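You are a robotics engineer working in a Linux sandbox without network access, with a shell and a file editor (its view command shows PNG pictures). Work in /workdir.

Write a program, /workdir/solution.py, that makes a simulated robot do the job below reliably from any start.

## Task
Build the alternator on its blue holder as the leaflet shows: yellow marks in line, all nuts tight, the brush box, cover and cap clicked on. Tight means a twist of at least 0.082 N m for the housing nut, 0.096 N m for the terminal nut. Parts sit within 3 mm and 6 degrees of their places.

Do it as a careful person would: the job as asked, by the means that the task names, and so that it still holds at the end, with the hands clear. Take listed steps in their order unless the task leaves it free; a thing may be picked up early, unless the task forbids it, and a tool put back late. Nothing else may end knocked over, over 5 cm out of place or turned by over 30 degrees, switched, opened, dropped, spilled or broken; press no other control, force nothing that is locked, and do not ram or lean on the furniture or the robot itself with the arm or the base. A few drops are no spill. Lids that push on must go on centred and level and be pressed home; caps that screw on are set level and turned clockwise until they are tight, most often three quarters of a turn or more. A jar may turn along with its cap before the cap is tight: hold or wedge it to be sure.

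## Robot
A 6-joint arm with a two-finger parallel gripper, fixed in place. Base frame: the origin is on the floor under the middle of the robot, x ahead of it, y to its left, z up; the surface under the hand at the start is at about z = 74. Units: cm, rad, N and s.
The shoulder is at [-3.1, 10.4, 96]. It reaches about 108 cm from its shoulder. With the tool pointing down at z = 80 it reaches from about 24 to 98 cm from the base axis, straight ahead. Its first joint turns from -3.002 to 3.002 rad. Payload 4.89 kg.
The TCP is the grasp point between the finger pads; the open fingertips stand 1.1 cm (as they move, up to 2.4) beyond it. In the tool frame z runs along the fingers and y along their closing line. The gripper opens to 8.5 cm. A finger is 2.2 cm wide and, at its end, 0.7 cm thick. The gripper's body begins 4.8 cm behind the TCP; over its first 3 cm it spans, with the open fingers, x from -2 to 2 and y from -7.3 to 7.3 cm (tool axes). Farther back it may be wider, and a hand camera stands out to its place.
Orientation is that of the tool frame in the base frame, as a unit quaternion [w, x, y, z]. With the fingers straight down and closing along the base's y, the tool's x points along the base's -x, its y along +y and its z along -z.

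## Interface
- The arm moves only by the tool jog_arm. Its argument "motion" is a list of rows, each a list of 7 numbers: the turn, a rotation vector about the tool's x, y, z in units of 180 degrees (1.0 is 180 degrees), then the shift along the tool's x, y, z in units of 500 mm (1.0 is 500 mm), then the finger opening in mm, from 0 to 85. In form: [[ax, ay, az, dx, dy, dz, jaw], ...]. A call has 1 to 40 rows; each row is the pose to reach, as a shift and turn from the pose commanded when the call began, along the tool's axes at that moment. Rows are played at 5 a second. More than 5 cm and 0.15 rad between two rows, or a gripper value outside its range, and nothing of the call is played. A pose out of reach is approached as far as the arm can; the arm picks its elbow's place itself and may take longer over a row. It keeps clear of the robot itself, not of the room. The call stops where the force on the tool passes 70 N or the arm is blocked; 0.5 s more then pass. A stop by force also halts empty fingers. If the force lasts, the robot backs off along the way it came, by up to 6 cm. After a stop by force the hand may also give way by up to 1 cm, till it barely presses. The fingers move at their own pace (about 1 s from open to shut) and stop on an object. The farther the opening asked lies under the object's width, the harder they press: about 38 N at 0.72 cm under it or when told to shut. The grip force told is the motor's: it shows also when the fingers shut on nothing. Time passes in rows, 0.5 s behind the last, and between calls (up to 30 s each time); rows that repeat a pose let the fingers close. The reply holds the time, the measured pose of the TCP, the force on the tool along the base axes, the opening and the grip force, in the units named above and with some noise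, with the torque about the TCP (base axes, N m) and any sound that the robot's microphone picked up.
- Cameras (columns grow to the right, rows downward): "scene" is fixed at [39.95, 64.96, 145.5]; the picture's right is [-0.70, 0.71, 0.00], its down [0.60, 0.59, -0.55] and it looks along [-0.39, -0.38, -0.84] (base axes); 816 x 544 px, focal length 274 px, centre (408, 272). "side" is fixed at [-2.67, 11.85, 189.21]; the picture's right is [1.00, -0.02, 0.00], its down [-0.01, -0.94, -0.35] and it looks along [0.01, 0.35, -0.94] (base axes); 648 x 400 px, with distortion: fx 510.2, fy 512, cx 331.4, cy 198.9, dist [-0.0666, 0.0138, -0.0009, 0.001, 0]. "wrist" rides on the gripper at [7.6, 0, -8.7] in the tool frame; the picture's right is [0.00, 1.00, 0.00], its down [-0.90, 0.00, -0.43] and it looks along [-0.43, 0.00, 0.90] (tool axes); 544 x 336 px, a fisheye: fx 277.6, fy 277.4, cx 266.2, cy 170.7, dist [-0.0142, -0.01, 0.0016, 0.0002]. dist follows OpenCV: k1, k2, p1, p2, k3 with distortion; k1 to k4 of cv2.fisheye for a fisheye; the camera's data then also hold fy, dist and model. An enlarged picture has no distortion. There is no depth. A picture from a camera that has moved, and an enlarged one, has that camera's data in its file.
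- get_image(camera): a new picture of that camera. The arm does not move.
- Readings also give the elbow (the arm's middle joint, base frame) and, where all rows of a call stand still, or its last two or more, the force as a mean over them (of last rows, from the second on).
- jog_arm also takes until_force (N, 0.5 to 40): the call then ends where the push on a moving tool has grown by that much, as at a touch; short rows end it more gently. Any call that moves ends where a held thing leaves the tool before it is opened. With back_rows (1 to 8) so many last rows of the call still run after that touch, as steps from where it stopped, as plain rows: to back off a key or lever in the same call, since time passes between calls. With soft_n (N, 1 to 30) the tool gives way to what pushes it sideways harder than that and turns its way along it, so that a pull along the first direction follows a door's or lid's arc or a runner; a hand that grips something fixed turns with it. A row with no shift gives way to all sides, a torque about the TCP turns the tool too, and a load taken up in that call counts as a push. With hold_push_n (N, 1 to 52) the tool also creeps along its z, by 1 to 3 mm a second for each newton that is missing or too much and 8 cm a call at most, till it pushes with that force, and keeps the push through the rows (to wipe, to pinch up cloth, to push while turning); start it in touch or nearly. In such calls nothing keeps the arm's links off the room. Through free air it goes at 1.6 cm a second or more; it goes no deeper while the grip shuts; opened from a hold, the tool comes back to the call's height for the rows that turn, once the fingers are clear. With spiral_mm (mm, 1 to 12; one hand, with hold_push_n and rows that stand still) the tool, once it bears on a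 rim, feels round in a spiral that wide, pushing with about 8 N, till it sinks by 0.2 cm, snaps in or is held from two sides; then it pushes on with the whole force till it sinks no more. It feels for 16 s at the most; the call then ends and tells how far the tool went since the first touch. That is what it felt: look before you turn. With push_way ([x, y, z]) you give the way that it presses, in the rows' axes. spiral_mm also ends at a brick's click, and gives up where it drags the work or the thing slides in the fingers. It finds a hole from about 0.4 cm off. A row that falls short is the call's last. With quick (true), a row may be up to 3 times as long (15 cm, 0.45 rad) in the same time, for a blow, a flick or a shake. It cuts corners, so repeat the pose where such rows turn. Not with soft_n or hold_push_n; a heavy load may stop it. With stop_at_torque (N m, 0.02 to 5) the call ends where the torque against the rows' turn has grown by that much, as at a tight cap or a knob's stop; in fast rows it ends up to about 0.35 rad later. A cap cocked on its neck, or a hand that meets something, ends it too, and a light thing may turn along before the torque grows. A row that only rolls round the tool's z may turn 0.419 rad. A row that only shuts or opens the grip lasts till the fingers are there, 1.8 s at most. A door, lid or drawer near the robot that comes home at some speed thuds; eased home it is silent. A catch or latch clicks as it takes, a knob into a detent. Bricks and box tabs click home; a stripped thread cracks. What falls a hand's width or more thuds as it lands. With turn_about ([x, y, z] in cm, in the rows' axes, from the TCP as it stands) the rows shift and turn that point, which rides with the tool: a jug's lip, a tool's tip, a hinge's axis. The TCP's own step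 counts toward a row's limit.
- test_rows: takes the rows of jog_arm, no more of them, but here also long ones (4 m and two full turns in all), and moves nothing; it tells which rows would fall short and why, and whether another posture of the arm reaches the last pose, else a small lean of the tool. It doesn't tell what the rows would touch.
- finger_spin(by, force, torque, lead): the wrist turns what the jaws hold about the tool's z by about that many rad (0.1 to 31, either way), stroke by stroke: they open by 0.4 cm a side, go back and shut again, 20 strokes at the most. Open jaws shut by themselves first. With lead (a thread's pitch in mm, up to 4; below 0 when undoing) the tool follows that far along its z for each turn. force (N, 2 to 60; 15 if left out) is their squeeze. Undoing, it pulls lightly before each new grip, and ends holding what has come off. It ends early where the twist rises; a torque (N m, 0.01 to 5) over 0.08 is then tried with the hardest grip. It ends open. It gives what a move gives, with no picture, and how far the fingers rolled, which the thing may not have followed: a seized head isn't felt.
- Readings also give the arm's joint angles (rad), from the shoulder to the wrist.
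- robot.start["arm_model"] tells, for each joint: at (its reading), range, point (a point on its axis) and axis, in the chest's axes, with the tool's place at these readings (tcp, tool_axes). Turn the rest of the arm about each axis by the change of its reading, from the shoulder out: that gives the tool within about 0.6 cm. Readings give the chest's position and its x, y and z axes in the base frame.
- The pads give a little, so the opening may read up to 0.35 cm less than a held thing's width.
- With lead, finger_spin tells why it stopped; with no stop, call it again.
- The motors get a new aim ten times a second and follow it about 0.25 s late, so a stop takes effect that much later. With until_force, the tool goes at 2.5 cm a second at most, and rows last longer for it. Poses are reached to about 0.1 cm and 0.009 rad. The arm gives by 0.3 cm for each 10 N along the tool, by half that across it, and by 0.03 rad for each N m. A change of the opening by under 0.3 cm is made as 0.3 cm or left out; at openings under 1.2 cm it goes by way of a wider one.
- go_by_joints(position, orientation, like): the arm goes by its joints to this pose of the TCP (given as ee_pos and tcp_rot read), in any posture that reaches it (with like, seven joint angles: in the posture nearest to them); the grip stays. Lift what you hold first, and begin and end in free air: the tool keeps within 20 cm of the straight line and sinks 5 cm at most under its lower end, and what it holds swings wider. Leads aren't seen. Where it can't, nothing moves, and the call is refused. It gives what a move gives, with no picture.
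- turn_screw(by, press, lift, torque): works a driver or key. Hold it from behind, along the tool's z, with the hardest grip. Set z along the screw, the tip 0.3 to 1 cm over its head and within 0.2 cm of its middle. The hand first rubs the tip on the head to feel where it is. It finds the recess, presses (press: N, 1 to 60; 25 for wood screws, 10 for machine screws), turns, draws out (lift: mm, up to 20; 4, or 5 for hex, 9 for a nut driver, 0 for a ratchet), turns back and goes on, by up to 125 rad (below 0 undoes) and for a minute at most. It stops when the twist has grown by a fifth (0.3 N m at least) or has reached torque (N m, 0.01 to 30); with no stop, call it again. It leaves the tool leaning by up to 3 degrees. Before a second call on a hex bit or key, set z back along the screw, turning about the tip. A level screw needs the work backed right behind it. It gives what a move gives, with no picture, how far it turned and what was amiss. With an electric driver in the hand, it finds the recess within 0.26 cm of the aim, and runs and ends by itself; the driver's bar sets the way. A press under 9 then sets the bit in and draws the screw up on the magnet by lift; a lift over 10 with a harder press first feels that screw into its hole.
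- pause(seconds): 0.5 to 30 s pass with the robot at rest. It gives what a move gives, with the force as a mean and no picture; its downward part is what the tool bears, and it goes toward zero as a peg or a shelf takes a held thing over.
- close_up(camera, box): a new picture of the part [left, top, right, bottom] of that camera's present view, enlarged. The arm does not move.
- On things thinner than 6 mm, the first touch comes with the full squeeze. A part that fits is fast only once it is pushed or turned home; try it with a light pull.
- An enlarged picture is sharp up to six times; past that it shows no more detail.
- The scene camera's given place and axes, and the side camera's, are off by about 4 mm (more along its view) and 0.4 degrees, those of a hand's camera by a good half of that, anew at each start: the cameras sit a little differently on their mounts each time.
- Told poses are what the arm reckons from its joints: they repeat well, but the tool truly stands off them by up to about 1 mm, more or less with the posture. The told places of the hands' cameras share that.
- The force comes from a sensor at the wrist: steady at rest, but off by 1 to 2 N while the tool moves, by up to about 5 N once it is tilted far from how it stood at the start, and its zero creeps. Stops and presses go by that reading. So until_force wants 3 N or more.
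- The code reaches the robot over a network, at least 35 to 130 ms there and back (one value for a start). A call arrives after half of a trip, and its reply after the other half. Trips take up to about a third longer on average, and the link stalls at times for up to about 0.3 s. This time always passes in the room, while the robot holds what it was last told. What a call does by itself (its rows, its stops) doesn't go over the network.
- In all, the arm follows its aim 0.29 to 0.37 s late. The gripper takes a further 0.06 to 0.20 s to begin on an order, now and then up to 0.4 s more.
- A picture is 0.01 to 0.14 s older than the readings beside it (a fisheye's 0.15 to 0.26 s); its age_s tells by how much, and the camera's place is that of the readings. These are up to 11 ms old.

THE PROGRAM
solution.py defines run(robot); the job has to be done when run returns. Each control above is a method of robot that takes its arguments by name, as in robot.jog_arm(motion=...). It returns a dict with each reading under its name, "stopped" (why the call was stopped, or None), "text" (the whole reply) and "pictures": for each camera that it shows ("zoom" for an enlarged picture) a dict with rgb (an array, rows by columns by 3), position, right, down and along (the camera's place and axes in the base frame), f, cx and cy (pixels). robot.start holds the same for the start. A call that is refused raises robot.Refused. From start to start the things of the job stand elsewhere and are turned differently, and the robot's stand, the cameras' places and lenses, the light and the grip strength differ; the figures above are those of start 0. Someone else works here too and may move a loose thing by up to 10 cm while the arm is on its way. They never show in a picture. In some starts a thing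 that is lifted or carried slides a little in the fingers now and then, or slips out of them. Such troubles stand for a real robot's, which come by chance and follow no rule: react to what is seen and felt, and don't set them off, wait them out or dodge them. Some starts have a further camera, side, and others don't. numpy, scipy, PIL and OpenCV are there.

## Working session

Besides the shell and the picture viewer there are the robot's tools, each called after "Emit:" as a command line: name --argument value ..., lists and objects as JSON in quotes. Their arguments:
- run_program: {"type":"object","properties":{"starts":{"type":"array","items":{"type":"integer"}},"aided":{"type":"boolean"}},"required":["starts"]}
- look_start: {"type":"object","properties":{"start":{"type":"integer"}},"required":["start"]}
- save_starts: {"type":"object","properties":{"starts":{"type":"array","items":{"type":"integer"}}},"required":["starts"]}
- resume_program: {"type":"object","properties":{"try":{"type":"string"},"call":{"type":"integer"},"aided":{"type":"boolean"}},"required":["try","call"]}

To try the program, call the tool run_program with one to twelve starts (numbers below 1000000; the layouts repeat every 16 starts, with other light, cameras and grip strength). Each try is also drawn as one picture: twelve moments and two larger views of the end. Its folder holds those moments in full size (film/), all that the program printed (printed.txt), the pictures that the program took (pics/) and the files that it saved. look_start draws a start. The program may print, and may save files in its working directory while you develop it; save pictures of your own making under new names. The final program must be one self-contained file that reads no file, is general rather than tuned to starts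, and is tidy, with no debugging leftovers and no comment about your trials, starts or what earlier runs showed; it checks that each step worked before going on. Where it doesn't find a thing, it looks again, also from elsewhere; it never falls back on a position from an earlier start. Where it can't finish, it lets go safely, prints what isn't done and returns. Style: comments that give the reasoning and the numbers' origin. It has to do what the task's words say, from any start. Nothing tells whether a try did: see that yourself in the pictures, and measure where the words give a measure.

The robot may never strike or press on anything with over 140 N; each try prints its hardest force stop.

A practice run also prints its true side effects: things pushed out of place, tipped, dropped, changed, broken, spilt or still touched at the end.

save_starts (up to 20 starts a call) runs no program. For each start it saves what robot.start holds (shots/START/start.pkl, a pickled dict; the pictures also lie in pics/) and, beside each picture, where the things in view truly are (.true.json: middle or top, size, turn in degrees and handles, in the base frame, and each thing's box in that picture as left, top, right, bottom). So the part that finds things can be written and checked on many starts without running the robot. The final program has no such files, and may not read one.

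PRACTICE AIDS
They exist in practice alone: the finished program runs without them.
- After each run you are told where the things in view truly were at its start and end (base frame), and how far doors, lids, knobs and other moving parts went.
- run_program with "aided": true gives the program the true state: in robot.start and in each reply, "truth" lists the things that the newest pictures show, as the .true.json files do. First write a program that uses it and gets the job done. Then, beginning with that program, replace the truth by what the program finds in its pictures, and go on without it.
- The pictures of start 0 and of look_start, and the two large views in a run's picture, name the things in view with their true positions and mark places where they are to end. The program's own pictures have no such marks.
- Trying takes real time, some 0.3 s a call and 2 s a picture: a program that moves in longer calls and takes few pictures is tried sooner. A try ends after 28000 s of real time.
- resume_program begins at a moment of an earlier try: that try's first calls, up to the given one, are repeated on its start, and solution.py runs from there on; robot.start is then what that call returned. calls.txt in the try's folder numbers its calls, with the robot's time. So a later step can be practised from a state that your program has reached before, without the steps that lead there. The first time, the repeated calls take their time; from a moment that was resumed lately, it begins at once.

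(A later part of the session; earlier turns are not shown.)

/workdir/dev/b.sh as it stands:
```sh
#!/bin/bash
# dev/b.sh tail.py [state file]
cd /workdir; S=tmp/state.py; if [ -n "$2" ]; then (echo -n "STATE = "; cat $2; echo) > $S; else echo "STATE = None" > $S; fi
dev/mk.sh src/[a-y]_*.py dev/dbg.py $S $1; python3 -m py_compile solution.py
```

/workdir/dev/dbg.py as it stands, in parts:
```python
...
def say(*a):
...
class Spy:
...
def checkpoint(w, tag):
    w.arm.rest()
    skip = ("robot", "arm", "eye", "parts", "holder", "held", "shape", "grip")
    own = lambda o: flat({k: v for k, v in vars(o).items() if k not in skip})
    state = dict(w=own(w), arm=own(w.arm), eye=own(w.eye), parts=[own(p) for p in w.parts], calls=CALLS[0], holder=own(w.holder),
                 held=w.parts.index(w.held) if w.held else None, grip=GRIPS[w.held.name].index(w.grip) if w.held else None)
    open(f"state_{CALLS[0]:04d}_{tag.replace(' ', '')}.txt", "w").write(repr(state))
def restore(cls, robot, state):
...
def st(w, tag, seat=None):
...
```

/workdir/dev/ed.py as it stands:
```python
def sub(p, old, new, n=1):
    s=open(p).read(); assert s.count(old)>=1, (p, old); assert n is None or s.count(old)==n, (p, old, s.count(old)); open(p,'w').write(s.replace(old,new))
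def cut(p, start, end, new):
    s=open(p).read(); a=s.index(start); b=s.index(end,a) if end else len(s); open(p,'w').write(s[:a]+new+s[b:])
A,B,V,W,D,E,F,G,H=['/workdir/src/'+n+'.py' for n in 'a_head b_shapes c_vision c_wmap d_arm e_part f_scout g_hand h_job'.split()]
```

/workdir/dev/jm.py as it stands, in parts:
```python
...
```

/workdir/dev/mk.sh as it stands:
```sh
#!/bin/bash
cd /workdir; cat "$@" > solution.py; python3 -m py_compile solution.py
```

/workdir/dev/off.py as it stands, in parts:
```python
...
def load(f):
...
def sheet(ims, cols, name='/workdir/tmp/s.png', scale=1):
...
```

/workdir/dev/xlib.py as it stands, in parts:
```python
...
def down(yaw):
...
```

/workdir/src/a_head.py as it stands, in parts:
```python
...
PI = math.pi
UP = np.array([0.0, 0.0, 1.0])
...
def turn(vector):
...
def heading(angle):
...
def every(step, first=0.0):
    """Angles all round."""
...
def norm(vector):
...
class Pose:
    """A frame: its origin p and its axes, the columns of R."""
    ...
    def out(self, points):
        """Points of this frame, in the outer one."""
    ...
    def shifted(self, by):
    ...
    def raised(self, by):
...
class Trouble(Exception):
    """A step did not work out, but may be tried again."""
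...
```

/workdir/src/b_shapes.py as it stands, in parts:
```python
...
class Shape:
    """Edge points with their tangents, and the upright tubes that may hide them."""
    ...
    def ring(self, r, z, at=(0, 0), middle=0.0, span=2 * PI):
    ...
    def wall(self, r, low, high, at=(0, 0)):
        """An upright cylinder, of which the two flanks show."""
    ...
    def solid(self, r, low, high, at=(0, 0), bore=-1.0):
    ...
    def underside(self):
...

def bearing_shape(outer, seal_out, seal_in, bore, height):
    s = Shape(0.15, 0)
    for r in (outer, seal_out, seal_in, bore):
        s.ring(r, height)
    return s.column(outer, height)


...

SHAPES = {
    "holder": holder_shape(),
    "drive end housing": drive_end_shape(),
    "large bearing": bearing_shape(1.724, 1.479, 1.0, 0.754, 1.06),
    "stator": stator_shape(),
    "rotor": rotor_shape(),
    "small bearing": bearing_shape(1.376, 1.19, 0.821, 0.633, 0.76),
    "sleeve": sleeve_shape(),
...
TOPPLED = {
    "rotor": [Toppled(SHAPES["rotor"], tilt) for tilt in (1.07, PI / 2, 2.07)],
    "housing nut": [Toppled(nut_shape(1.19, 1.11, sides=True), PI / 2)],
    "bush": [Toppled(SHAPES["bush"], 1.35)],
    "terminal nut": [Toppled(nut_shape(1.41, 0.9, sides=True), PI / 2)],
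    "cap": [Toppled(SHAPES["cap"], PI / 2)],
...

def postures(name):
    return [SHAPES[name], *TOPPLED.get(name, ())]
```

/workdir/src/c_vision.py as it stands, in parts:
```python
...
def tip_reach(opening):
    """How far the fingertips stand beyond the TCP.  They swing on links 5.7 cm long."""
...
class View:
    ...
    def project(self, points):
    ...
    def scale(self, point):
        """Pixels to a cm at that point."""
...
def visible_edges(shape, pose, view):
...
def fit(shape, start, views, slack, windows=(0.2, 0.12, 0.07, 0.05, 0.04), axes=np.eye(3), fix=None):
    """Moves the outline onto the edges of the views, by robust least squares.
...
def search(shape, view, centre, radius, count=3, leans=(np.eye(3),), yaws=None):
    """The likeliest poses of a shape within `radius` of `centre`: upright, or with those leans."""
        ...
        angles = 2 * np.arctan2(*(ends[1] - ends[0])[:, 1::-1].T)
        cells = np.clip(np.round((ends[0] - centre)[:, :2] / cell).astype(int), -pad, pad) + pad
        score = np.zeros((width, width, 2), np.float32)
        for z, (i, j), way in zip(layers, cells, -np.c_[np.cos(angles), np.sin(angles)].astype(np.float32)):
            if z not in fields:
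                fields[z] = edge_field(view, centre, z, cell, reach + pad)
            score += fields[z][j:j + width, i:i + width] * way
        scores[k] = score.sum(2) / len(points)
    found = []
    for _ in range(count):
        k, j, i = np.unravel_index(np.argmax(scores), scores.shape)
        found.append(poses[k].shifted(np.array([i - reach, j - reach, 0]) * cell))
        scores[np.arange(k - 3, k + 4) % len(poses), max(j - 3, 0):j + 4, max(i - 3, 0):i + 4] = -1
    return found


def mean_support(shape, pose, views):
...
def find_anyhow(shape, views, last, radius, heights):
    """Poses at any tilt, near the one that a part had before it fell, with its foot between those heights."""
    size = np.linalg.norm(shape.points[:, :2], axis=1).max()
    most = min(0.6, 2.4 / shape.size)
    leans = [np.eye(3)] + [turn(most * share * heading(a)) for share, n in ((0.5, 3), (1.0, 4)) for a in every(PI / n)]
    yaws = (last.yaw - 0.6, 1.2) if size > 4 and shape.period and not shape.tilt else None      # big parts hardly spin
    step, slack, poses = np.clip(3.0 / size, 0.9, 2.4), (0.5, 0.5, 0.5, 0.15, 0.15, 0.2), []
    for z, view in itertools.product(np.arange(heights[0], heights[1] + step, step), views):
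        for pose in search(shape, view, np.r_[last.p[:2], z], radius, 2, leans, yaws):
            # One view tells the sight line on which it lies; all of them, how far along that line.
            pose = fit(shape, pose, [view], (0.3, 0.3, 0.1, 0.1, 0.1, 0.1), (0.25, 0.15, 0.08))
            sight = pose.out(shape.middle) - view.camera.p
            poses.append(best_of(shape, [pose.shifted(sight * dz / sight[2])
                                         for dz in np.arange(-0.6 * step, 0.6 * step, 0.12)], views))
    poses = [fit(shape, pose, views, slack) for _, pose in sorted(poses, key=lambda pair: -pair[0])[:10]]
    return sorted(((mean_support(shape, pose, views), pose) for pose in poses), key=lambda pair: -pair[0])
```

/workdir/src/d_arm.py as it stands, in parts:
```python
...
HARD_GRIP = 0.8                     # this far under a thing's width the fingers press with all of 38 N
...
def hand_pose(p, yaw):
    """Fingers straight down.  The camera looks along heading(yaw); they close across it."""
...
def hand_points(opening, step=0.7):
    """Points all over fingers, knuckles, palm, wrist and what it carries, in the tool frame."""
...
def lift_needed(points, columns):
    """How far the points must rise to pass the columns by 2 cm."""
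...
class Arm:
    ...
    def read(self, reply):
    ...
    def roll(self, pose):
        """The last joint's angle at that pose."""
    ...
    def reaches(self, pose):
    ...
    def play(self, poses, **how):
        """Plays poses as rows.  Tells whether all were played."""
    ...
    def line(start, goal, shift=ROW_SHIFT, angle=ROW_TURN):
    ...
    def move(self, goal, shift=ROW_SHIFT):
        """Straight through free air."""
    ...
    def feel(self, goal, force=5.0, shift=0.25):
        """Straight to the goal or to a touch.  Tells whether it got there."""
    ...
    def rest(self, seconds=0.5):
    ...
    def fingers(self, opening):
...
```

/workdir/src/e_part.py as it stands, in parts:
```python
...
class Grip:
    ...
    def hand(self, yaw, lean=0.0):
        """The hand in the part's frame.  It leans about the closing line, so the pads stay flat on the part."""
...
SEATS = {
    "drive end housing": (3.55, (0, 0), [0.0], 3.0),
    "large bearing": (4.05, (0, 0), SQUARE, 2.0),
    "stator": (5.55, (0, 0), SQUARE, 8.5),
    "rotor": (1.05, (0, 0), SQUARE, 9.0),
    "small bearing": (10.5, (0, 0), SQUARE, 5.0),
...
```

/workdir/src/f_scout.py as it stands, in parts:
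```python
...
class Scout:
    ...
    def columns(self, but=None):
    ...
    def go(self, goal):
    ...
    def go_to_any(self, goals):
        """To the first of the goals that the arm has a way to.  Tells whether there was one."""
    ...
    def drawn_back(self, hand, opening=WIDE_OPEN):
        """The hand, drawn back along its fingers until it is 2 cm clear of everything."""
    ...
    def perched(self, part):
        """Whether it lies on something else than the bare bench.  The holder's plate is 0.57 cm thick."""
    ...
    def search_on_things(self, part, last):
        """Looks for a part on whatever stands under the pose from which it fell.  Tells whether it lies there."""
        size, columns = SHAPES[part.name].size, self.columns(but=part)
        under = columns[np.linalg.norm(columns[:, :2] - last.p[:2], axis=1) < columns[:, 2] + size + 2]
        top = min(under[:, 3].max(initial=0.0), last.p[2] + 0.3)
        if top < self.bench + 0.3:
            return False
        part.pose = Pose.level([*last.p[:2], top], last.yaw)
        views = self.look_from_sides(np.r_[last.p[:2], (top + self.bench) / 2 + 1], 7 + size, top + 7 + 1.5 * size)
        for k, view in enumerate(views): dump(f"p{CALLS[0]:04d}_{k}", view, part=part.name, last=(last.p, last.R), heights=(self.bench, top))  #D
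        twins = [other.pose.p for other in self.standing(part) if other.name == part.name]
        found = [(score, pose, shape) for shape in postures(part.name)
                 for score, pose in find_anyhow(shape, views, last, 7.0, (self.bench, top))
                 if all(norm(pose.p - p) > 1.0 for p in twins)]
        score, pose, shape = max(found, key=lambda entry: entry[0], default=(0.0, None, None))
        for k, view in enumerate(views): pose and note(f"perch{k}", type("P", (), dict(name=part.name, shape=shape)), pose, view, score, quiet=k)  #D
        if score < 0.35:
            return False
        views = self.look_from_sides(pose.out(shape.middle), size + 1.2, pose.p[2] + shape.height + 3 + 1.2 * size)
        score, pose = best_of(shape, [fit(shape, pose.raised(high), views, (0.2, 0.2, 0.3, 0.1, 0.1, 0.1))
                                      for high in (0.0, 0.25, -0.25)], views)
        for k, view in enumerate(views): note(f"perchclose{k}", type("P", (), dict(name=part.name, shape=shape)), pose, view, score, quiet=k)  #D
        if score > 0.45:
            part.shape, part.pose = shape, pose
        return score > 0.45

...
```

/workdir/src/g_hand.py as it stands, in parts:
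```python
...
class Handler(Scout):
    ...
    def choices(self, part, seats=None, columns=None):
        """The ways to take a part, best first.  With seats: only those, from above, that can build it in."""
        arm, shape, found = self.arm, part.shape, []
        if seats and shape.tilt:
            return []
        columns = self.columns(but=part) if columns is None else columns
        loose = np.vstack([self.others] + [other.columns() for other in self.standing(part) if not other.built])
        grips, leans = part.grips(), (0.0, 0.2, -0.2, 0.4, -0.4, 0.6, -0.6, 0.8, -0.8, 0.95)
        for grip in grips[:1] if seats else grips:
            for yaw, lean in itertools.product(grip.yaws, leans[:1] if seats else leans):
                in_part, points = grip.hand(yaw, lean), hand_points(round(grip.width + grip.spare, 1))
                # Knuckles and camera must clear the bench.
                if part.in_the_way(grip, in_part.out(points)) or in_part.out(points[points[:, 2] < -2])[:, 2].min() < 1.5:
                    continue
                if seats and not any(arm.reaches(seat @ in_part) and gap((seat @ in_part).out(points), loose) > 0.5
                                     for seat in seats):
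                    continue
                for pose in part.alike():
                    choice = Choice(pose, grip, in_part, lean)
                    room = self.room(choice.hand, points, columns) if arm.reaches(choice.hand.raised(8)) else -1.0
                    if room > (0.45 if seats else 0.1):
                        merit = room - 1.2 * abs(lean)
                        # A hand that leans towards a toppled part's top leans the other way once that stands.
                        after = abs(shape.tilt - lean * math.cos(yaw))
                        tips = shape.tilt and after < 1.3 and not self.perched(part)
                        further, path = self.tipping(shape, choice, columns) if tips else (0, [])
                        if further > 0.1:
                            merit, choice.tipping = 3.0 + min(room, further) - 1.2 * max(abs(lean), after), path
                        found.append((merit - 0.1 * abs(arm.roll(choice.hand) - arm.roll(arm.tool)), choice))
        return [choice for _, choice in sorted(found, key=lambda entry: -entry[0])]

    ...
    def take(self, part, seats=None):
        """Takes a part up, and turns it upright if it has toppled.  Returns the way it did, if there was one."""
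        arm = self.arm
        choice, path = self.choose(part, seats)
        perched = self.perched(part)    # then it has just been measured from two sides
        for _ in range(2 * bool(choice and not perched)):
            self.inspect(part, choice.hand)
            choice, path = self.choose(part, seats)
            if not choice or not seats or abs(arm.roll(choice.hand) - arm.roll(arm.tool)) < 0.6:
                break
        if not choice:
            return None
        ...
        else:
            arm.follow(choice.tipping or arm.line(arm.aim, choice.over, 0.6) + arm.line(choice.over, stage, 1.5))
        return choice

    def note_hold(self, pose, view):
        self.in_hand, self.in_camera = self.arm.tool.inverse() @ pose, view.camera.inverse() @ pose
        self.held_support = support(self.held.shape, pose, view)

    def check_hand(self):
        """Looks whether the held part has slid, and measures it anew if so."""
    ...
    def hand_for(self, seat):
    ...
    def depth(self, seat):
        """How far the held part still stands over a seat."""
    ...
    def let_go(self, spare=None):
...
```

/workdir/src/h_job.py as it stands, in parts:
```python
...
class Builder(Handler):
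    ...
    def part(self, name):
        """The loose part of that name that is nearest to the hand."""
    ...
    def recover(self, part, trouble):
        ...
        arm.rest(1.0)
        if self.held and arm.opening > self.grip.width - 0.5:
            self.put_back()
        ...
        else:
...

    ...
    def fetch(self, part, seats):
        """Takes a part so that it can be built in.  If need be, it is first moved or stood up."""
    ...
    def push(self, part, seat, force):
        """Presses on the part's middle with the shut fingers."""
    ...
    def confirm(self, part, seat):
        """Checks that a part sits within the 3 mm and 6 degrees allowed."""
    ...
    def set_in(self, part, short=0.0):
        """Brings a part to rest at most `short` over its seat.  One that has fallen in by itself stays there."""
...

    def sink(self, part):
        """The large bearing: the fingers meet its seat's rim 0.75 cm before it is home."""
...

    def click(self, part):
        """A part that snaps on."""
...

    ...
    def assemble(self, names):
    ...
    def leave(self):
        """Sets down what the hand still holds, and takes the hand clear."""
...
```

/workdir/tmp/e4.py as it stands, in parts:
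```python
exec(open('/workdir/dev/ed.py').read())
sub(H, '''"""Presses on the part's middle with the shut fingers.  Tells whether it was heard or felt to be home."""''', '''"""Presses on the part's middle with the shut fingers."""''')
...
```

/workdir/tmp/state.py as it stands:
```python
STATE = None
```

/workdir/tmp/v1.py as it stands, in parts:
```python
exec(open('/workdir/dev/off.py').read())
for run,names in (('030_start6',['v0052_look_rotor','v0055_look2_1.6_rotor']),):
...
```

View /workdir/tmp/s.png

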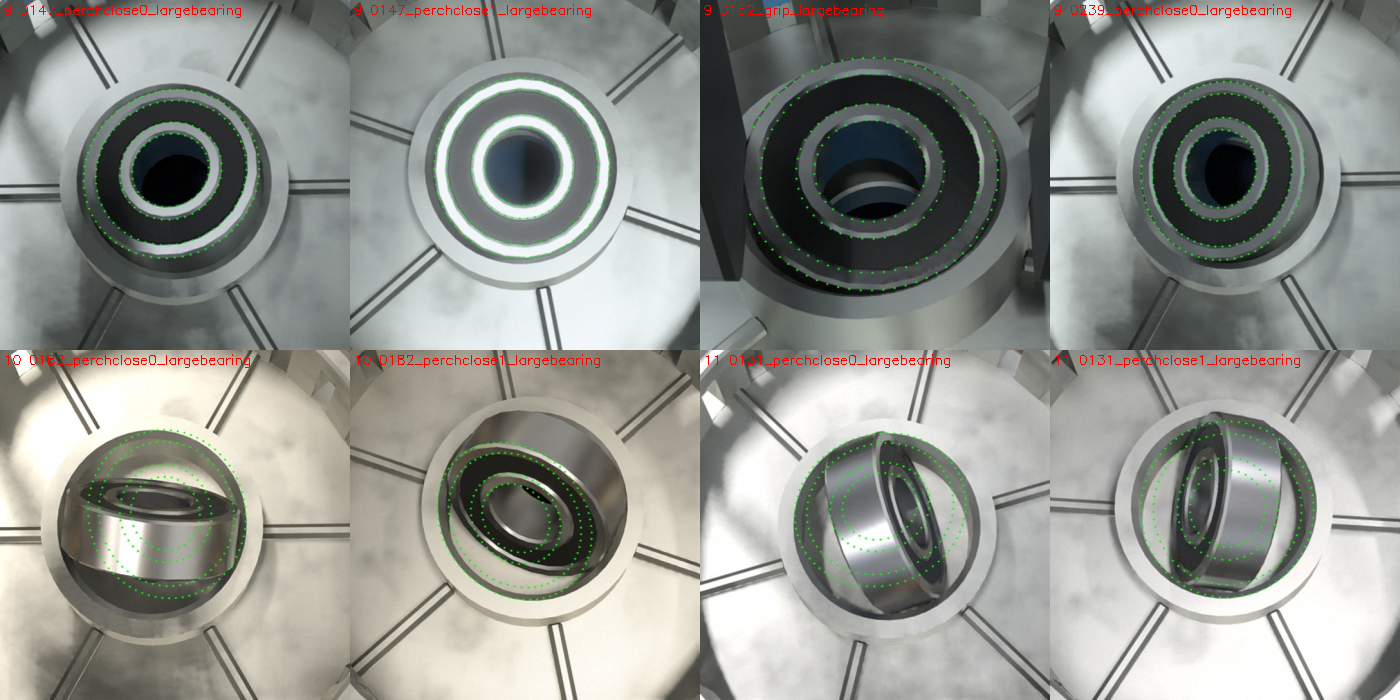

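```bash
cd /workdir && cat > tmp/e5.py <<'EOF'
exec(open('/workdir/dev/ed.py').read())
sub(V, '''    most = min(0.6, 2.4 / shape.size)
    leans = [np.eye(3)] + [turn(most * share * heading(a)) for share, n in ((0.5, 3), (1.0, 4)) for a in every(PI / n)]
''', '''    # Small round parts may stand at any slant; the others lie nearly level, or toppled.
    unit, count = min(0.3, 1.2 / shape.size), 4 if size < 2 and not shape.period else 2
    leans = [turn(k * unit * heading(a)) for k in range(count + 1) for a in every(2 * PI / (1, 6, 8, 12, 16)[k])]
''')
sub(F, '''        found = [(score, pose, shape) for shape in postures(part.name)
                 for score, pose in find_anyhow(shape, views, last, 7.0, (self.bench, top))
                 if all(norm(pose.p - p) > 1.0 for p in twins)]
''', '''        found = []
        for radius, shape in itertools.product((2.5, 7.0), postures(part.name)):
            if all(score < 0.65 for score, *_ in found):
                found += [(score, pose, shape) for score, pose in find_anyhow(shape, views, last, radius, (self.bench, top))
                          if all(norm(pose.p - p) > 1.0 for p in twins)]
''')
sub(G, '''                in_part, points = grip.hand(yaw, lean), hand_points(round(grip.width + grip.spare, 1))
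''', '''                in_part, points = grip.hand(yaw, lean), hand_points(round(grip.width + grip.spare, 1))
                if perched:     # then other things may also be in the way of the fingers' closing
                    points = np.vstack([points, hand_points(grip.width)])
''')
sub(G, "arm, shape, found = self.arm, part.shape, []", "arm, shape, perched, found = self.arm, part.shape, self.perched(part), []")
sub(G, "and not self.perched(part)\n", "and not perched\n")
sub(G, '''arm.line(choice.over, stage, 1.5))
        return choice
''', '''arm.line(choice.over, stage, 1.5))
        if not self.holding():
            raise Trouble(f"the {part.name} did not come along")
        return choice

    def holding(self):
        return self.held and self.arm.opening > self.grip.width - 0.5
''')
sub(H, "if self.held and arm.opening > self.grip.width - 0.5:", "if self.holding():")
cut(H, '''    def sink(self, part):''', '''    def click(''', '''    def rock(self, part):
        """Levels the large bearing, which swivels in its seat like a ball in a cup, by drawing its high edge down."""
        arm, pose, seats = self.arm, part.pose, self.seats(part.name)
        *_, radius, height = part.shape.bulk[0]
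        uphill = heading(math.atan2(-pose.R[1, 2], -pose.R[0, 2]))
        edge = pose.out([0, 0, height]) + radius * (math.cos(pose.tilt) * uphill + math.sin(pose.tilt) * UP)
        hands = [hand_pose(edge + (tip_reach(0) + 1.5) * UP, seat.yaw) for seat in seats]
        arm.fingers(0.0)
        if not self.go_to_any([self.drawn_back(hand, 0.0) for hand in sorted(hands, key=lambda hand: abs(arm.roll(hand)))]):
            raise Trouble(f"the arm cannot get to the {part.name}")
        arm.feel(Pose(edge + (tip_reach(0) - 0.5) * UP, arm.aim.R), 4.0, 0.3)
        st(self, "on edge"); say(edge)  #D
        end = arm.aim.shifted((seats[0].p + radius * uphill - edge) * [1, 1, 0])
        arm.play(arm.line(arm.aim, end, 0.08) + [end] * 8, hold_push_n=8.0)
        st(self, "rocked")  #D
        arm.move(arm.aim.raised(4.0), 1.0)
        return seats[0]

    def sink(self, part):
        """The large bearing: the fingers meet its seat's rim 0.75 cm before it is home."""
        if part.pose.tilt > 0.08 and norm((part.pose.out(part.shape.middle) - self.stack.p)[:2]) < 1.2:
            seat = self.rock(part)
        else:
            seat = self.set_in(part, 0.75)
        if self.held:
            self.let_go(0.6)
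        self.push(part, seat, 15.0)
        self.confirm(part, seat)

''')
EOF
python3 tmp/e5.py; cat > tmp/v2.py <<'EOF'
exec(open('/workdir/dev/off.py').read())
import collections
ims=[]
for pat in sys.argv[1:]:
  for f0 in sorted(glob.glob(f'/workdir/runs/{pat}*_0.pk')):
    views=[load(f) for f in sorted(glob.glob(f0.replace('_0.pk','_?.pk')))]; d=views[0].d
    found=[]; t=time.time()
    for radius,shape in itertools.product((2.5,7.0),postures(d['part'])):
        if all(s<0.65 for s,*_ in found):
            r=find_anyhow(shape,views,Pose(*d['last']),radius,d['heights']); found+=[(s,p,shape) for s,p in r]
            print(f0[14:],d['part'],radius,shape.tilt,[(round(s,2),p.p,round(p.tilt,2)) for s,p in r[:2]],round(time.time()-t))
    s,p,shape=max(found,key=lambda e:e[0])
    for v in views:
        im=v.rgb.copy()
        for u in v.project(visible_edges(shape,p,v)[0]): cv2.circle(im,(int(u[0]*8),int(u[1]*8)),6,(0,255,0),-1,cv2.LINE_AA,3)
        c=v.project(p.out(shape.middle)); h=(shape.size+2.5)*v.scale(p.p)
        ims.append(cv2.warpAffine(im,np.array([[175/h,0,175-c[0]*175/h],[0,175/h,175-c[1]*175/h]]),(350,350)))
sheet(ims,4)
EOF
python3 tmp/v2.py 031_start10/p017 031_start11/p01[12]; ls runs/031_start10/state*
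```

```text
031_start10/p0176_0.pk large bearing 2.5 0.0 [(0.7, array([45.57, 48.28, 79.44]), 1.1), (0.58, array([45.53, 48.31, 80.02]), 1.21)] 5
031_start11/p0125_0.pk large bearing 2.5 0.0 [(0.58, array([61.45, -7.11, 77.69]), 1.19), (0.58, array([61.57, -7.01, 77.08]), 1.18)] 5
031_start11/p0125_0.pk large bearing 7.0 0.0 [(0.5, array([57.83, -8.59, 81.33]), 1.21), (0.47, array([61.53, -4.12, 80.92]), 1.14)] 38
runs/031_start10/state_0042_survey.txt
runs/031_start10/state_0155_driveendhousing.txt
```

```bash
cd /workdir && cat > tmp/v3.py <<'EOF'
exec(open('/workdir/dev/off.py').read())
for name,tag,r,h in (('large bearing','largebearing',1.724,1.06),('small bearing','smallbearing',1.376,0.76)):
    old=SHAPES[name]; import copy
    new=copy.deepcopy(old); new.__dict__.pop('middle',None); new.__dict__.pop('size',None)
    new.ring(r+0.02,0.06).wall(r+0.02,0.15,h-0.15).solid(r+0.02,0,h-0.06)
    for f in sorted(glob.glob(f'/workdir/runs/0[23][05]*/v*_ver0_{tag}.pk'))[:5]+sorted(glob.glob(f'/workdir/runs/03*/v*_look_{tag}.pk'))[:3]+sorted(glob.glob(f'/workdir/runs/030*/v*_grip_{tag}.pk'))[:3]:
        views=[load(f)]+([load(f.replace('ver0','ver1'))] if 'ver0' in f else []); p=Pose(*views[0].d['pose'])
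        out=[]
        for sh in (old,new):
            q=fit(sh,p,views,(0.1,0.1,0.3,0.02,0.02,0.03)); out.append(f'{q.p-p.p} {q.tilt:.3f} {mean_support(sh,q,views):.2f}')
        print(f[14:45],*out)
EOF
python3 tmp/v3.py
```

```text
025_start0/v0116_ver0_largebear [-0.    0.01 -0.01] 0.010 0.91 [-0.    0.01 -0.02] 0.013 0.87
025_start1/v0177_ver0_largebear [ 0.  0. -0.] 0.013 0.90 [ 0.  0. -0.] 0.015 0.87
025_start2/v0118_ver0_largebear [ 0. -0. -0.] 0.013 0.87 [ 0.01  0.   -0.  ] 0.013 0.84
025_start3/v0129_ver0_largebear [-0.    0.   -0.01] 0.007 0.88 [-0.01  0.07 -0.1 ] 0.021 0.77
030_start5/v0124_ver0_largebear [-0.   -0.01  0.  ] 0.022 0.78 [-0.02 -0.   -0.02] 0.020 0.76
030_start4/v0139_look_largebear [-0.    0.   -0.03] 0.002 0.93 [-0.01  0.01 -0.06] 0.010 0.92
030_start5/v0101_look_largebear [-0.01  0.   -0.06] 0.002 0.92 [-0.03  0.01 -0.14] 0.011 0.93
030_start7/v0080_look_largebear [-0.01  0.   -0.04] 0.005 0.90 [-0.02  0.02 -0.19] 0.011 0.85
030_start4/v0144_grip_largebear [-0.01  0.05 -0.06] 0.014 0.94 [-0.01  0.04 -0.04] 0.011 0.94
030_start5/v0105_grip_largebear [-0.03  0.02 -0.04] 0.013 0.92 [-0.04  0.03 -0.06] 0.016 0.92
030_start7/v0084_grip_largebear [-0.04  0.07 -0.08] 0.022 0.94 [-0.02  0.04 -0.04] 0.016 0.95
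025_start2/v0192_ver0_smallbear [ 0.02 -0.   -0.01] 0.019 0.73 [ 0.01  0.01 -0.01] 0.021 0.71
025_start3/v0196_ver0_smallbear [0.01 0.01 0.02] 0.033 0.74 [-0.02  0.01 -0.  ] 0.030 0.76
030_start5/v0190_ver0_smallbear [0.01 0.   0.05] 0.019 0.64 [-0.01  0.01  0.02] 0.029 0.66
030_start7/v0173_ver0_smallbear [-0.01  0.01  0.01] 0.041 0.74 [-0.02  0.01 -0.  ] 0.044 0.77
030_start4/v0077_look_smallbear [-0.02 -0.   -0.05] 0.004 0.89 [-0.04 -0.01 -0.12] 0.012 0.87
030_start5/v0172_look_smallbear [-0.    0.   -0.03] 0.001 0.93 [-0.02  0.02 -0.1 ] 0.012 0.94
030_start7/v0155_look_smallbear [-0.01  0.02 -0.12] 0.001 0.99 [-0.01  0.03 -0.14] 0.012 0.97
030_start4/v0083_grip_smallbear [-0.04 -0.01 -0.04] 0.009 0.99 [-0.07 -0.02 -0.06] 0.013 0.99
030_start5/v0176_grip_smallbear [-0.03  0.04 -0.06] 0.017 0.94 [-0.03  0.05 -0.07] 0.018 0.94
030_start7/v0159_grip_smallbear [-0.    0.01 -0.  ] 0.020 0.94 [-0.    0.02 -0.  ] 0.019 0.93
```

```bash
cd /workdir && cat > tmp/e6.py <<'EOF'
exec(open('/workdir/dev/ed.py').read())
sub(B, '''def bearing_shape(outer, seal_out, seal_in, bore, height):
    s = Shape(0.15, 0)
    for r in (outer, seal_out, seal_in, bore):
        s.ring(r, height)
''', '''def bearing_shape(outer, seal_out, seal_in, bore, height, sides=False):
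    s = Shape(0.15, 0)
    for r in (outer, seal_out, seal_in, bore):
        s.ring(r, height)
    if sides:
        s.spacing = 0.06
        s.ring(outer + 0.02, 0.06).wall(outer + 0.02, 0.15, height - 0.15).solid(outer + 0.02, 0, height - 0.06)
''')
sub(B, '''SHAPES = {
''', '''LARGE_BEARING, SMALL_BEARING = (1.724, 1.479, 1.0, 0.754, 1.06), (1.376, 1.19, 0.821, 0.633, 0.76)

SHAPES = {
''')
sub(B, "bearing_shape(1.724, 1.479, 1.0, 0.754, 1.06)", "bearing_shape(*LARGE_BEARING)")
sub(B, "bearing_shape(1.376, 1.19, 0.821, 0.633, 0.76)", "bearing_shape(*SMALL_BEARING)")
sub(B, '''

def postures(name):
    return [SHAPES[name], *TOPPLED.get(name, ())]
''', '''
# On a slant a bearing's face is foreshortened, and its side tells more.
SLANTED = {**SHAPES, "large bearing": bearing_shape(*LARGE_BEARING, sides=True),
           "small bearing": bearing_shape(*SMALL_BEARING, sides=True)}


def postures(name, shapes=SHAPES):
    return [shapes[name], *TOPPLED.get(name, ())]
''')
sub(F, "itertools.product((2.5, 7.0), postures(part.name))", "itertools.product((2.5, 7.0), postures(part.name, SLANTED))")
sub(F, '''        if score > 0.45:
            part.shape, part.pose = shape, pose
''', '''        if score > 0.45:
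            part.shape, part.pose = shape if shape.tilt else SHAPES[part.name], pose
''')
sub('/workdir/tmp/v2.py', "postures(d['part'])", "postures(d['part'],SLANTED)")
EOF
python3 tmp/e6.py; python3 tmp/v2.py 031_start10/p017 031_start11/p01[12] 031_start9/p03 031_start9/p02
```

```text
031_start10/p0176_0.pk large bearing 2.5 0.0 [(0.68, array([45.55, 48.28, 79.43]), 1.1), (0.68, array([45.56, 48.28, 79.43]), 1.1)] 8
031_start11/p0125_0.pk large bearing 2.5 0.0 [(0.5, array([61.74, -7.59, 78.02]), 0.1), (0.5, array([61.53, -7.32, 79.19]), 0.32)] 8
031_start11/p0125_0.pk large bearing 7.0 0.0 [(0.5, array([61.74, -7.59, 78.02]), 0.1), (0.5, array([61.53, -7.32, 79.19]), 0.32)] 56
031_start9/p0326_0.pk large bearing 2.5 0.0 [(0.87, array([62.12,  7.39, 78.95]), 0.63), (0.86, array([62.12,  7.39, 78.95]), 0.63)] 8
031_start9/p0233_0.pk large bearing 2.5 0.0 [(0.71, array([61.91,  7.55, 78.89]), 0.45), (0.71, array([61.92,  7.54, 78.89]), 0.45)] 8
```

View /workdir/tmp/s.png

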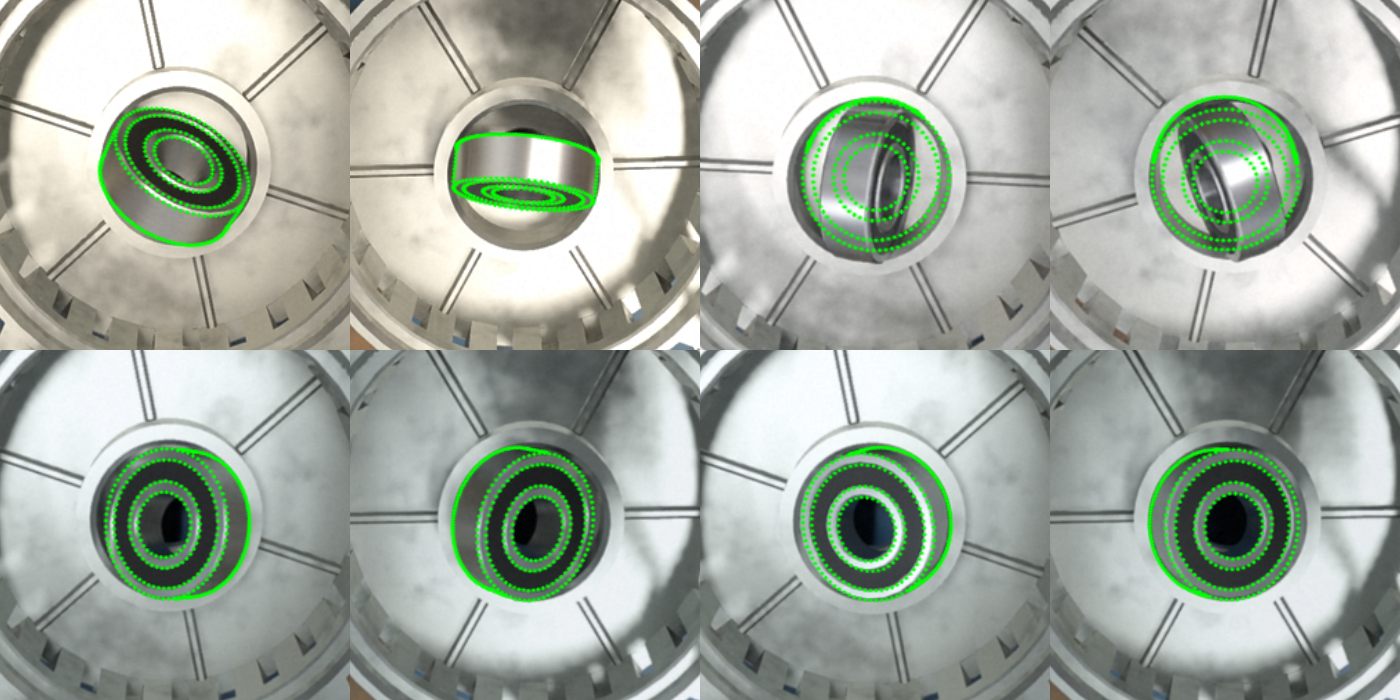

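```bash
cd /workdir && cat > tmp/e7.py <<'EOF'
exec(open('/workdir/dev/ed.py').read())
cut(V, '''    # Small round parts may stand''', '''            # One view tells''', '''    # Small round parts may stand at any slant; the others lie nearly level, or toppled.
    unit, rays = min(0.27, 1.2 / shape.size), (1, 6, 10, 14, 18, 20)[:6 if size < 2 and not shape.period else 3]
    slants = [[turn(k * unit * heading(a)) for a in every(2 * PI / n)] for k, n in enumerate(rays)]
    yaws = (last.yaw - 0.6, 1.2) if size > 4 and shape.period and not shape.tilt else None      # big parts hardly spin
    step, slack, poses = np.clip(3.0 / size, 0.9, 2.4), (0.5, 0.5, 0.5, 0.15, 0.15, 0.2), []
    for z, view, leans in itertools.product(np.arange(heights[0], heights[1] + step, step), views, slants):
        for pose in search(shape, view, np.r_[last.p[:2], z], radius, 2, leans, yaws):
''')
sub(F, '''        if score > 0.45:
            part.shape, part.pose = shape if shape.tilt else SHAPES[part.name], pose
        return score > 0.45
''', '''        # The rings of the parts beneath lend a small outline up to 0.5 of false support, a large one far less.
        if score < (0.45 if size > 4 else 0.58):
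            return False
        part.shape, part.pose = shape if shape.tilt else SHAPES[part.name], pose
        return True
''')
EOF
python3 tmp/e7.py; python3 tmp/v2.py 031_start10/p0 031_start11/p01[12] 031_start11/p019
cat > dev/r6.py <<'EOF'
import random
class Dropper(Builder):
    def bring(self, part, seats):
        if part.name in self.todo:
            off = self.todo.pop(part.name)
            arm, above = self.arm, SEATS[part.name][3]
            arm.snapped = False
            self.fetch(part, seats)
            seat = max(seats, key=lambda s: (arm.reaches(self.hand_for(s)), -abs(arm.roll(self.hand_for(s)) - arm.roll(arm.tool))))
            way = part.pose.p - seat.p; way = way * [1, 1, 0] / norm(way[:2])
            goal = self.hand_for(seat).raised(above + 1.0).shifted(off * way)
            if off: goal = goal.raised(lift_needed((goal @ self.in_hand).out(part.shape.underside()), self.columns()))
            self.go(goal); say("DROP", part.name, "off", off, "height", self.depth(seat))
            arm.fingers(self.grip.width + 0.5); arm.rest(); arm.fingers(self.grip.width - HARD_GRIP)
            raise Trouble("dropped on purpose")
        return super().bring(part, seats)
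def run(robot):
    robot = Spy(robot)
    w = restore(Dropper, robot, STATE); w.todo = dict(DROPS)
    try:
        w.assemble(list(DROPS))
    except (Trouble, GiveUp, robot.Refused) as reason:
        print(f"Stopped, as {reason}.")
    w.leave()
EOF
(cat dev/r6.py; echo 'DROPS = {"large bearing": 0.6, "stator": 0, "rotor": 0, "small bearing": 0, "sleeve": 0, "slip ring housing": 0}') > tmp/tail.py; dev/b.sh tmp/tail.py runs/031_start10/state_0155_driveendhousing.txt
```

```text
031_start10/p0140_0.pk drive end housing 2.5 0.0 [(0.91, array([45.35, 48.86, 77.67]), 0.0), (0.91, array([45.35, 48.86, 77.67]), 0.0)] 57
031_start10/p0176_0.pk large bearing 2.5 0.0 [(0.68, array([45.55, 48.28, 79.43]), 1.1), (0.57, array([45.65, 48.09, 79.26]), 1.24)] 17
031_start10/p0241_0.pk large bearing 2.5 0.0 [(0.73, array([45.58, 48.26, 79.43]), 1.1), (0.73, array([45.58, 48.26, 79.43]), 1.1)] 17
031_start11/p0125_0.pk large bearing 2.5 0.0 [(0.77, array([61.11, -7.37, 79.41]), 1.18), (0.54, array([61.36, -7.6 , 78.98]), 0.43)] 16
031_start11/p0197_0.pk large bearing 2.5 0.0 [(0.74, array([61.1 , -7.38, 79.43]), 1.18), (0.51, array([61.33, -7.57, 78.96]), 0.43)] 16  File "solution.py", line 2286
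    STATE = {'w': {'bench': 74.05659714091526, 'others': ('arr', [[76.69208427874003, 7.333907634028016, 0.7, 78.01239642406595], [77.40274599857361, 6.630374336685293, 0.7, 77.01149116539911], [78.11340771840719, 5.926841039342577, 0.7, 76.01058590673227], [78.82406943824077, 5.223307741999854, 0.7, 75.00968064806544], [75.97429417483356, 9.451636410866044, 0.7, 81.0138778038426], [76.68495589466714, 8.748103113523328, 0.7, 80.01297254517577], [77.39561761450072, 8.044569816180605, 0.7, 79.01206728650892], [78.10627933433432, 7.341036518837882, 0.7, 78.01116202784209], [78.8169410541679, 6.637503221495166, 0.7, 77.01025676917526], [79.52760277400148, 5.933969924152443, 0.7, 76.00935151050842], [75.96716579076069, 10.865831890361356, 0.7, 79.01445392495242], [76.67782751059427, 10.162298593018633, 0.7, 78.01354866628559], [77.38848923042785, 9.458765295675917, 0.7, 78.01264340761874], [79.52047438992861, 7.348165403647755, 0.7, 78.00992763161824], [80.23113610976219, 6.644632106305032, 0.
                                                                                                                                                                                                                                                                                                                                                                                                                                                                                                                                                                                                                                                                                                                                                                                                                                                                                                                                                                                                                                           ^
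SyntaxError: invalid syntax
  File "solution.py", line 2286
    STATE = {'w': {'bench': 74.05659714091526, 'others': ('arr', [[76.69208427874003, 7.333907634028016, 0.7, 78.01239642406595], [77.40274599857361, 6.630374336685293, 0.7, 77.01149116539911], [78.11340771840719, 5.926841039342577, 0.7, 76.01058590673227], [78.82406943824077, 5.223307741999854, 0.7, 75.00968064806544], [75.97429417483356, 9.451636410866044, 0.7, 81.0138778038426], [76.68495589466714, 8.748103113523328, 0.7, 80.01297254517577], [77.39561761450072, 8.044569816180605, 0.7, 79.01206728650892], [78.10627933433432, 7.341036518837882, 0.7, 78.01116202784209], [78.8169410541679, 6.637503221495166, 0.7, 77.01025676917526], [79.52760277400148, 5.933969924152443, 0.7, 76.00935151050842], [75.96716579076069, 10.865831890361356, 0.7, 79.01445392495242], [76.67782751059427, 10.162298593018633, 0.7, 78.01354866628559], [77.38848923042785, 9.458765295675917, 0.7, 78.01264340761874], [79.52047438992861, 7.348165403647755, 0.7, 78.00992763161824], [80.23113610976219, 6.644632106305032, 0.
                                                                                                                                                                                                                                                                                                                                                                                                                                                                                                                                                                                                                                                                                                                                                                                                                                                                                                                                                                                                                                           ^
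SyntaxError: invalid syntax
```

```bash
cd /workdir && sed -i 's/python3 -m py_compile solution.py/python3 -m py_compile solution.py 2>\&1 | cut -c1-200/' dev/b.sh && sed -i 's/python3 -m py_compile solution.py$/true/' dev/mk.sh; cat dev/mk.sh; sed -i "s/<random.Random object at [0-9a-fx]*>/None/" runs/031_*/state*.txt; sed -i 's/skip = ("robot", /skip = ("robot", "rng", /' dev/dbg.py; dev/b.sh tmp/tail.py runs/031_start10/state_0155_driveendhousing.txt 2>&1 | cut -c1-200
```

```text
#!/bin/bash
cd /workdir; cat "$@" > solution.py; true
```

Emit:
resume_program --try "031_start10" --call 155 --aided true

```text
start 10: the program ran to its end; ended at 607 s after 156 calls; force stops 0; side effects: none; picture: runs/032_start10/film.png
truly, at the start (base frame, cm): drive end housing middle [17.7, 46.8, 78.9], turned 28.0 degrees; large bearing middle [54.5, 35.7, 74.5], turned 78.0 degrees; wound stator middle [5.2, 65.5, 76.2], turned 3.0 degrees; small rotor middle [49.2, 58.7, 80.9], turned 70.0 degrees; small bearing middle [35.6, 61.1, 74.4], turned 170.0 degrees; bearing sleeve middle [37.9, 37.8, 74.5], turned -36.0 degrees; slip ring housing middle [27.8, 81.3, 79.0], turned 116.0 degrees; small rectifier middle [65.1, 42.3, 75.0], turned 136.0 degrees; blue regulator middle [29.8, 35.7, 75.0], turned -171.0 degrees; terminal bush middle [85.7, 28.3, 75.2], turned -107.0 degrees; housing nut middle [72.0, 35.0, 74.5], turned 52.0 degrees; housing nut middle [73.7, 38.3, 74.5], turned -11.0 degrees; housing nut middle [60.0, 20.5, 74.5], turned -167.0 degrees; housing nut middle [49.4, 21.6, 74.5], turned 59.0 degrees; brush box middle [62.0, 27.5, 75.0], turned -132.0 degrees; end cover middle [56.5, 2.0, 76.3], turned -126.0 degrees
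truly, at the end (base frame, cm): drive end housing middle [45.6, 48.7, 82.5], turned -45.0 degrees; large bearing middle [45.4, 49.0, 78.6], turned 112.0 degrees; wound stator middle [45.4, 49.0, 81.8], turned -43.0 degrees; small rotor middle [45.4, 49.0, 81.9], turned 66.0 degrees; small bearing middle [42.3, 61.6, 74.4], turned -138.0 degrees; bearing sleeve middle [37.9, 37.8, 74.5], turned -36.0 degrees; slip ring housing middle [27.8, 81.3, 79.0], turned 116.0 degrees; small rectifier middle [71.2, 20.5, 75.0], turned 118.0 degrees; blue regulator middle [29.8, 35.7, 75.0], turned -171.0 degrees; terminal bush middle [85.7, 28.3, 75.2], turned -107.0 degrees; housing nut middle [72.0, 35.0, 74.5], turned 52.0 degrees; housing nut middle [73.7, 38.3, 74.5], turned -11.0 degrees; housing nut middle [60.0, 20.5, 74.5], turned -167.0 degrees; housing nut middle [49.4, 21.6, 74.5], turned 59.0 degrees; brush box middle [62.0, 27.5, 75.0], turned -132.0 degrees; end cover middle [56.5, 2.0, 76.3], turned -126.0 degrees
 0.009 yaw 0.000 sup [0.871 0.744 0.632 0.352]
Done: large bearing.
[203 371s] look stator [ 5.152 65.496 74.05 ] -0.0 tilt 0.000 sup 0.82 
[206 378s] gripped stator 1.27 [-0.64  0.94  0.34] [0.008 0.034 0.   ] lean 0.0
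[207 378s] grip stator [ 5.173 65.462 74.041] 1.571 tilt 0.000 sup 0.77 d=[ 0.035 -0.021  0.01 ] r=[-0. -0.  0.]
[209 385s] DROP stator off 0 height 9.469
[210 386s] SOUND heard: thud
Trying again: dropped on purpose.
[221 405s] perch0 stator [45.037 49.252 80.146] -0.009 tilt 0.183 sup 0.83 
[227 425s] perchclose0 stator [45.008 49.266 80.192] -0.009 tilt 0.188 sup 0.81 
[231 434s] gripped stator 1.27 [0.03 1.19 0.25] [ 0.017 -0.02   0.051] lean 0.0
[232 434s] grip stator [45.045 49.24  80.168] 0.776 tilt 0.187 sup 0.76 d=[-0.008 -0.048  0.015] r=[ 0.001 -0.001  0.   ]
[237 441s] hand stator [45.26  48.911 88.951] 0.783 tilt 0.010 sup 0.72 d=[0.034 0.004 0.137] r=[-0.003  0.011  0.001]
[239 449s] lowered depth -0.089 tips 7.554 F [ 0.3  0.2 -3.4] T [0.07 0.12 0.03] w 1.27 stopped in row 30: the force o 
[247 457s] CONFIRM stator [0.017 0.036 5.512] off [ 0.037  0.014 -0.038] tilt 0.004 yaw -0.000 sup [0.749 0.743 0.396 0.264]
Done: stator.
[251 463s] look rotor [21.295 63.311 74.178] 0.0 tilt 0.000 sup 0.64 
[254 471s] gripped rotor 1.2 [-0.09 -0.07  0.12] [ 0.005  0.009 -0.047] lean 0.0
[255 471s] grip rotor [21.304 63.321 74.09 ] 1.309 tilt 0.001 sup 0.74 d=[-0.012 -0.007  0.087] r=[-0.001 -0.001 -0.   ]
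[257 476s] DROP rotor off 0 height 10.084
Trying again: dropped on purpose.
[269 496s] perch0 rotor [45.43  48.847 75.163] -0.0 tilt 0.011 sup 0.72 
[275 517s] perchclose0 rotor [45.443 48.908 75.164] -0.0 tilt 0.005 sup 0.63 
[283 530s] CONFIRM rotor [-0.019  0.055  1.163] off [0.026 0.052 0.113] tilt 0.001 yaw 0.004 sup [0.635 0.5   0.491 0.463]
Done: rotor.
[287 538s] look small bearing [14.981 73.865 73.964] -0.0 tilt 0.000 sup 0.89 
[290 544s] gripped small bearing 2.75 [-0.05  0.24  0.49] [-0.021  0.005 -0.031] lean 0.0
[291 544s] grip small bearing [14.958 73.864 73.976] -0.262 tilt 0.003 sup 0.96 d=[ 0.023 -0.007 -0.012] r=[-0.001 -0.003  0.001]
[293 549s] SOUND heard: thud
Trying again: the arm did not get through: stopped in row 15: the held thing left the tool; the commanded pose is now the measured one.
[302 563s] perch0 small bearing [42.31  61.574 73.954] 0.034 tilt 0.098 sup 0.75 
[308 603s] perchclose0 small bearing [42.275 61.53  74.007] 0.033 tilt 0.042 sup 0.59 
Stopped, as the fingers cannot get at the small bearing.
```

```bash
cd /workdir; grep -A9 "DROP large" runs/032_start10/printed.txt | cut -c1-150; python3 dev/tr.py 032_start10 290 296 | cut -c1-200; python3 dev/jm.py 4 350 032_start10/v0302 032_start10/v0308; ls runs/032_start10/state*
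```

```text
[164 290s] DROP large bearing off 0.6 height 3.206
Trying again: dropped on purpose.
[176 307s] perch0 large bearing [45.622 48.484 78.999] 0.043 tilt 0.628 sup 0.83 
[182 333s] perchclose0 large bearing [45.61  48.486 79.062] 0.044 tilt 0.616 sup 0.94 
[185 344s] on edge  tips 6.770 F [ 0.1  0.1 -0.1] T [-0.03  0.02  0.01] w 0.0 stopped in row 17: the force o 
[185 344s] [46.033 47.815 80.923]
[186 347s] rocked  tips 5.290 F [-0.32  1.26  7.47] T [-0.06  0.02  0.02] w 0.0  
[191 356s] pushed  tips 5.090 F [-2.69 -1.79 13.76] T [-0.15  0.07  0.01] w 0.0  
[191 356s]    over seat -0.02 
[199 364s] CONFIRM large bearing [ 0.004 -0.013  4.002] off [-0.006 -0.012 -0.048] tilt 0.009 yaw 0.000 sup [0.871 0.744 0.632 0.352]
290 jog_arm {'motion': 2} 544.2 [14.96, 73.87, 76.52] F [-0.05, 0.24, 0.49] T [-0.04, -0.02, 0.01] w 2.75 j7 1.531 
291 close_up {'camera': 'wrist', 'box': [221, 176, 312, 267]} None None F None T None w None j7 0 
292 jog_arm {'motion': 4} 545.8 [14.94, 73.87, 79.07] F [-0.5, 0.2, -0.8] T [-0.03, -0.06, -0.01] w 2.75 j7 1.531 
293 jog_arm {'motion': 19} 549.1 [40.54, 55.32, 93.27] F [-0.3, 0.2, 0.0] T [-0.04, -0.04, 0.0] w 2.03 j7 1.47 heard: thud | stopped in row 15: the held thing left the tool; the commanded pose is now 
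294 pause {'seconds': 1.0} 550.7 [40.55, 55.31, 93.28] F [-0.28, 0.24, -0.04] T [-0.03, -0.02, 0.0] w 2.03 j7 1.471 
295 jog_arm {'motion': 2} 552.1 [40.55, 55.32, 93.28] F [-0.32, 0.24, -0.05] T [-0.03, -0.04, 0.0] w 4.05 j7 1.471 
296 jog_arm {'motion': 2} 553.2 [40.56, 55.31, 95.78] F [-0.2, 0.2, -0.4] T [-0.06, -0.04, 0.0] w 4.05 j7 1.471 
4
runs/032_start10/state_0200_largebearing.txt
runs/032_start10/state_0248_stator.txt
runs/032_start10/state_0284_rotor.txt
```

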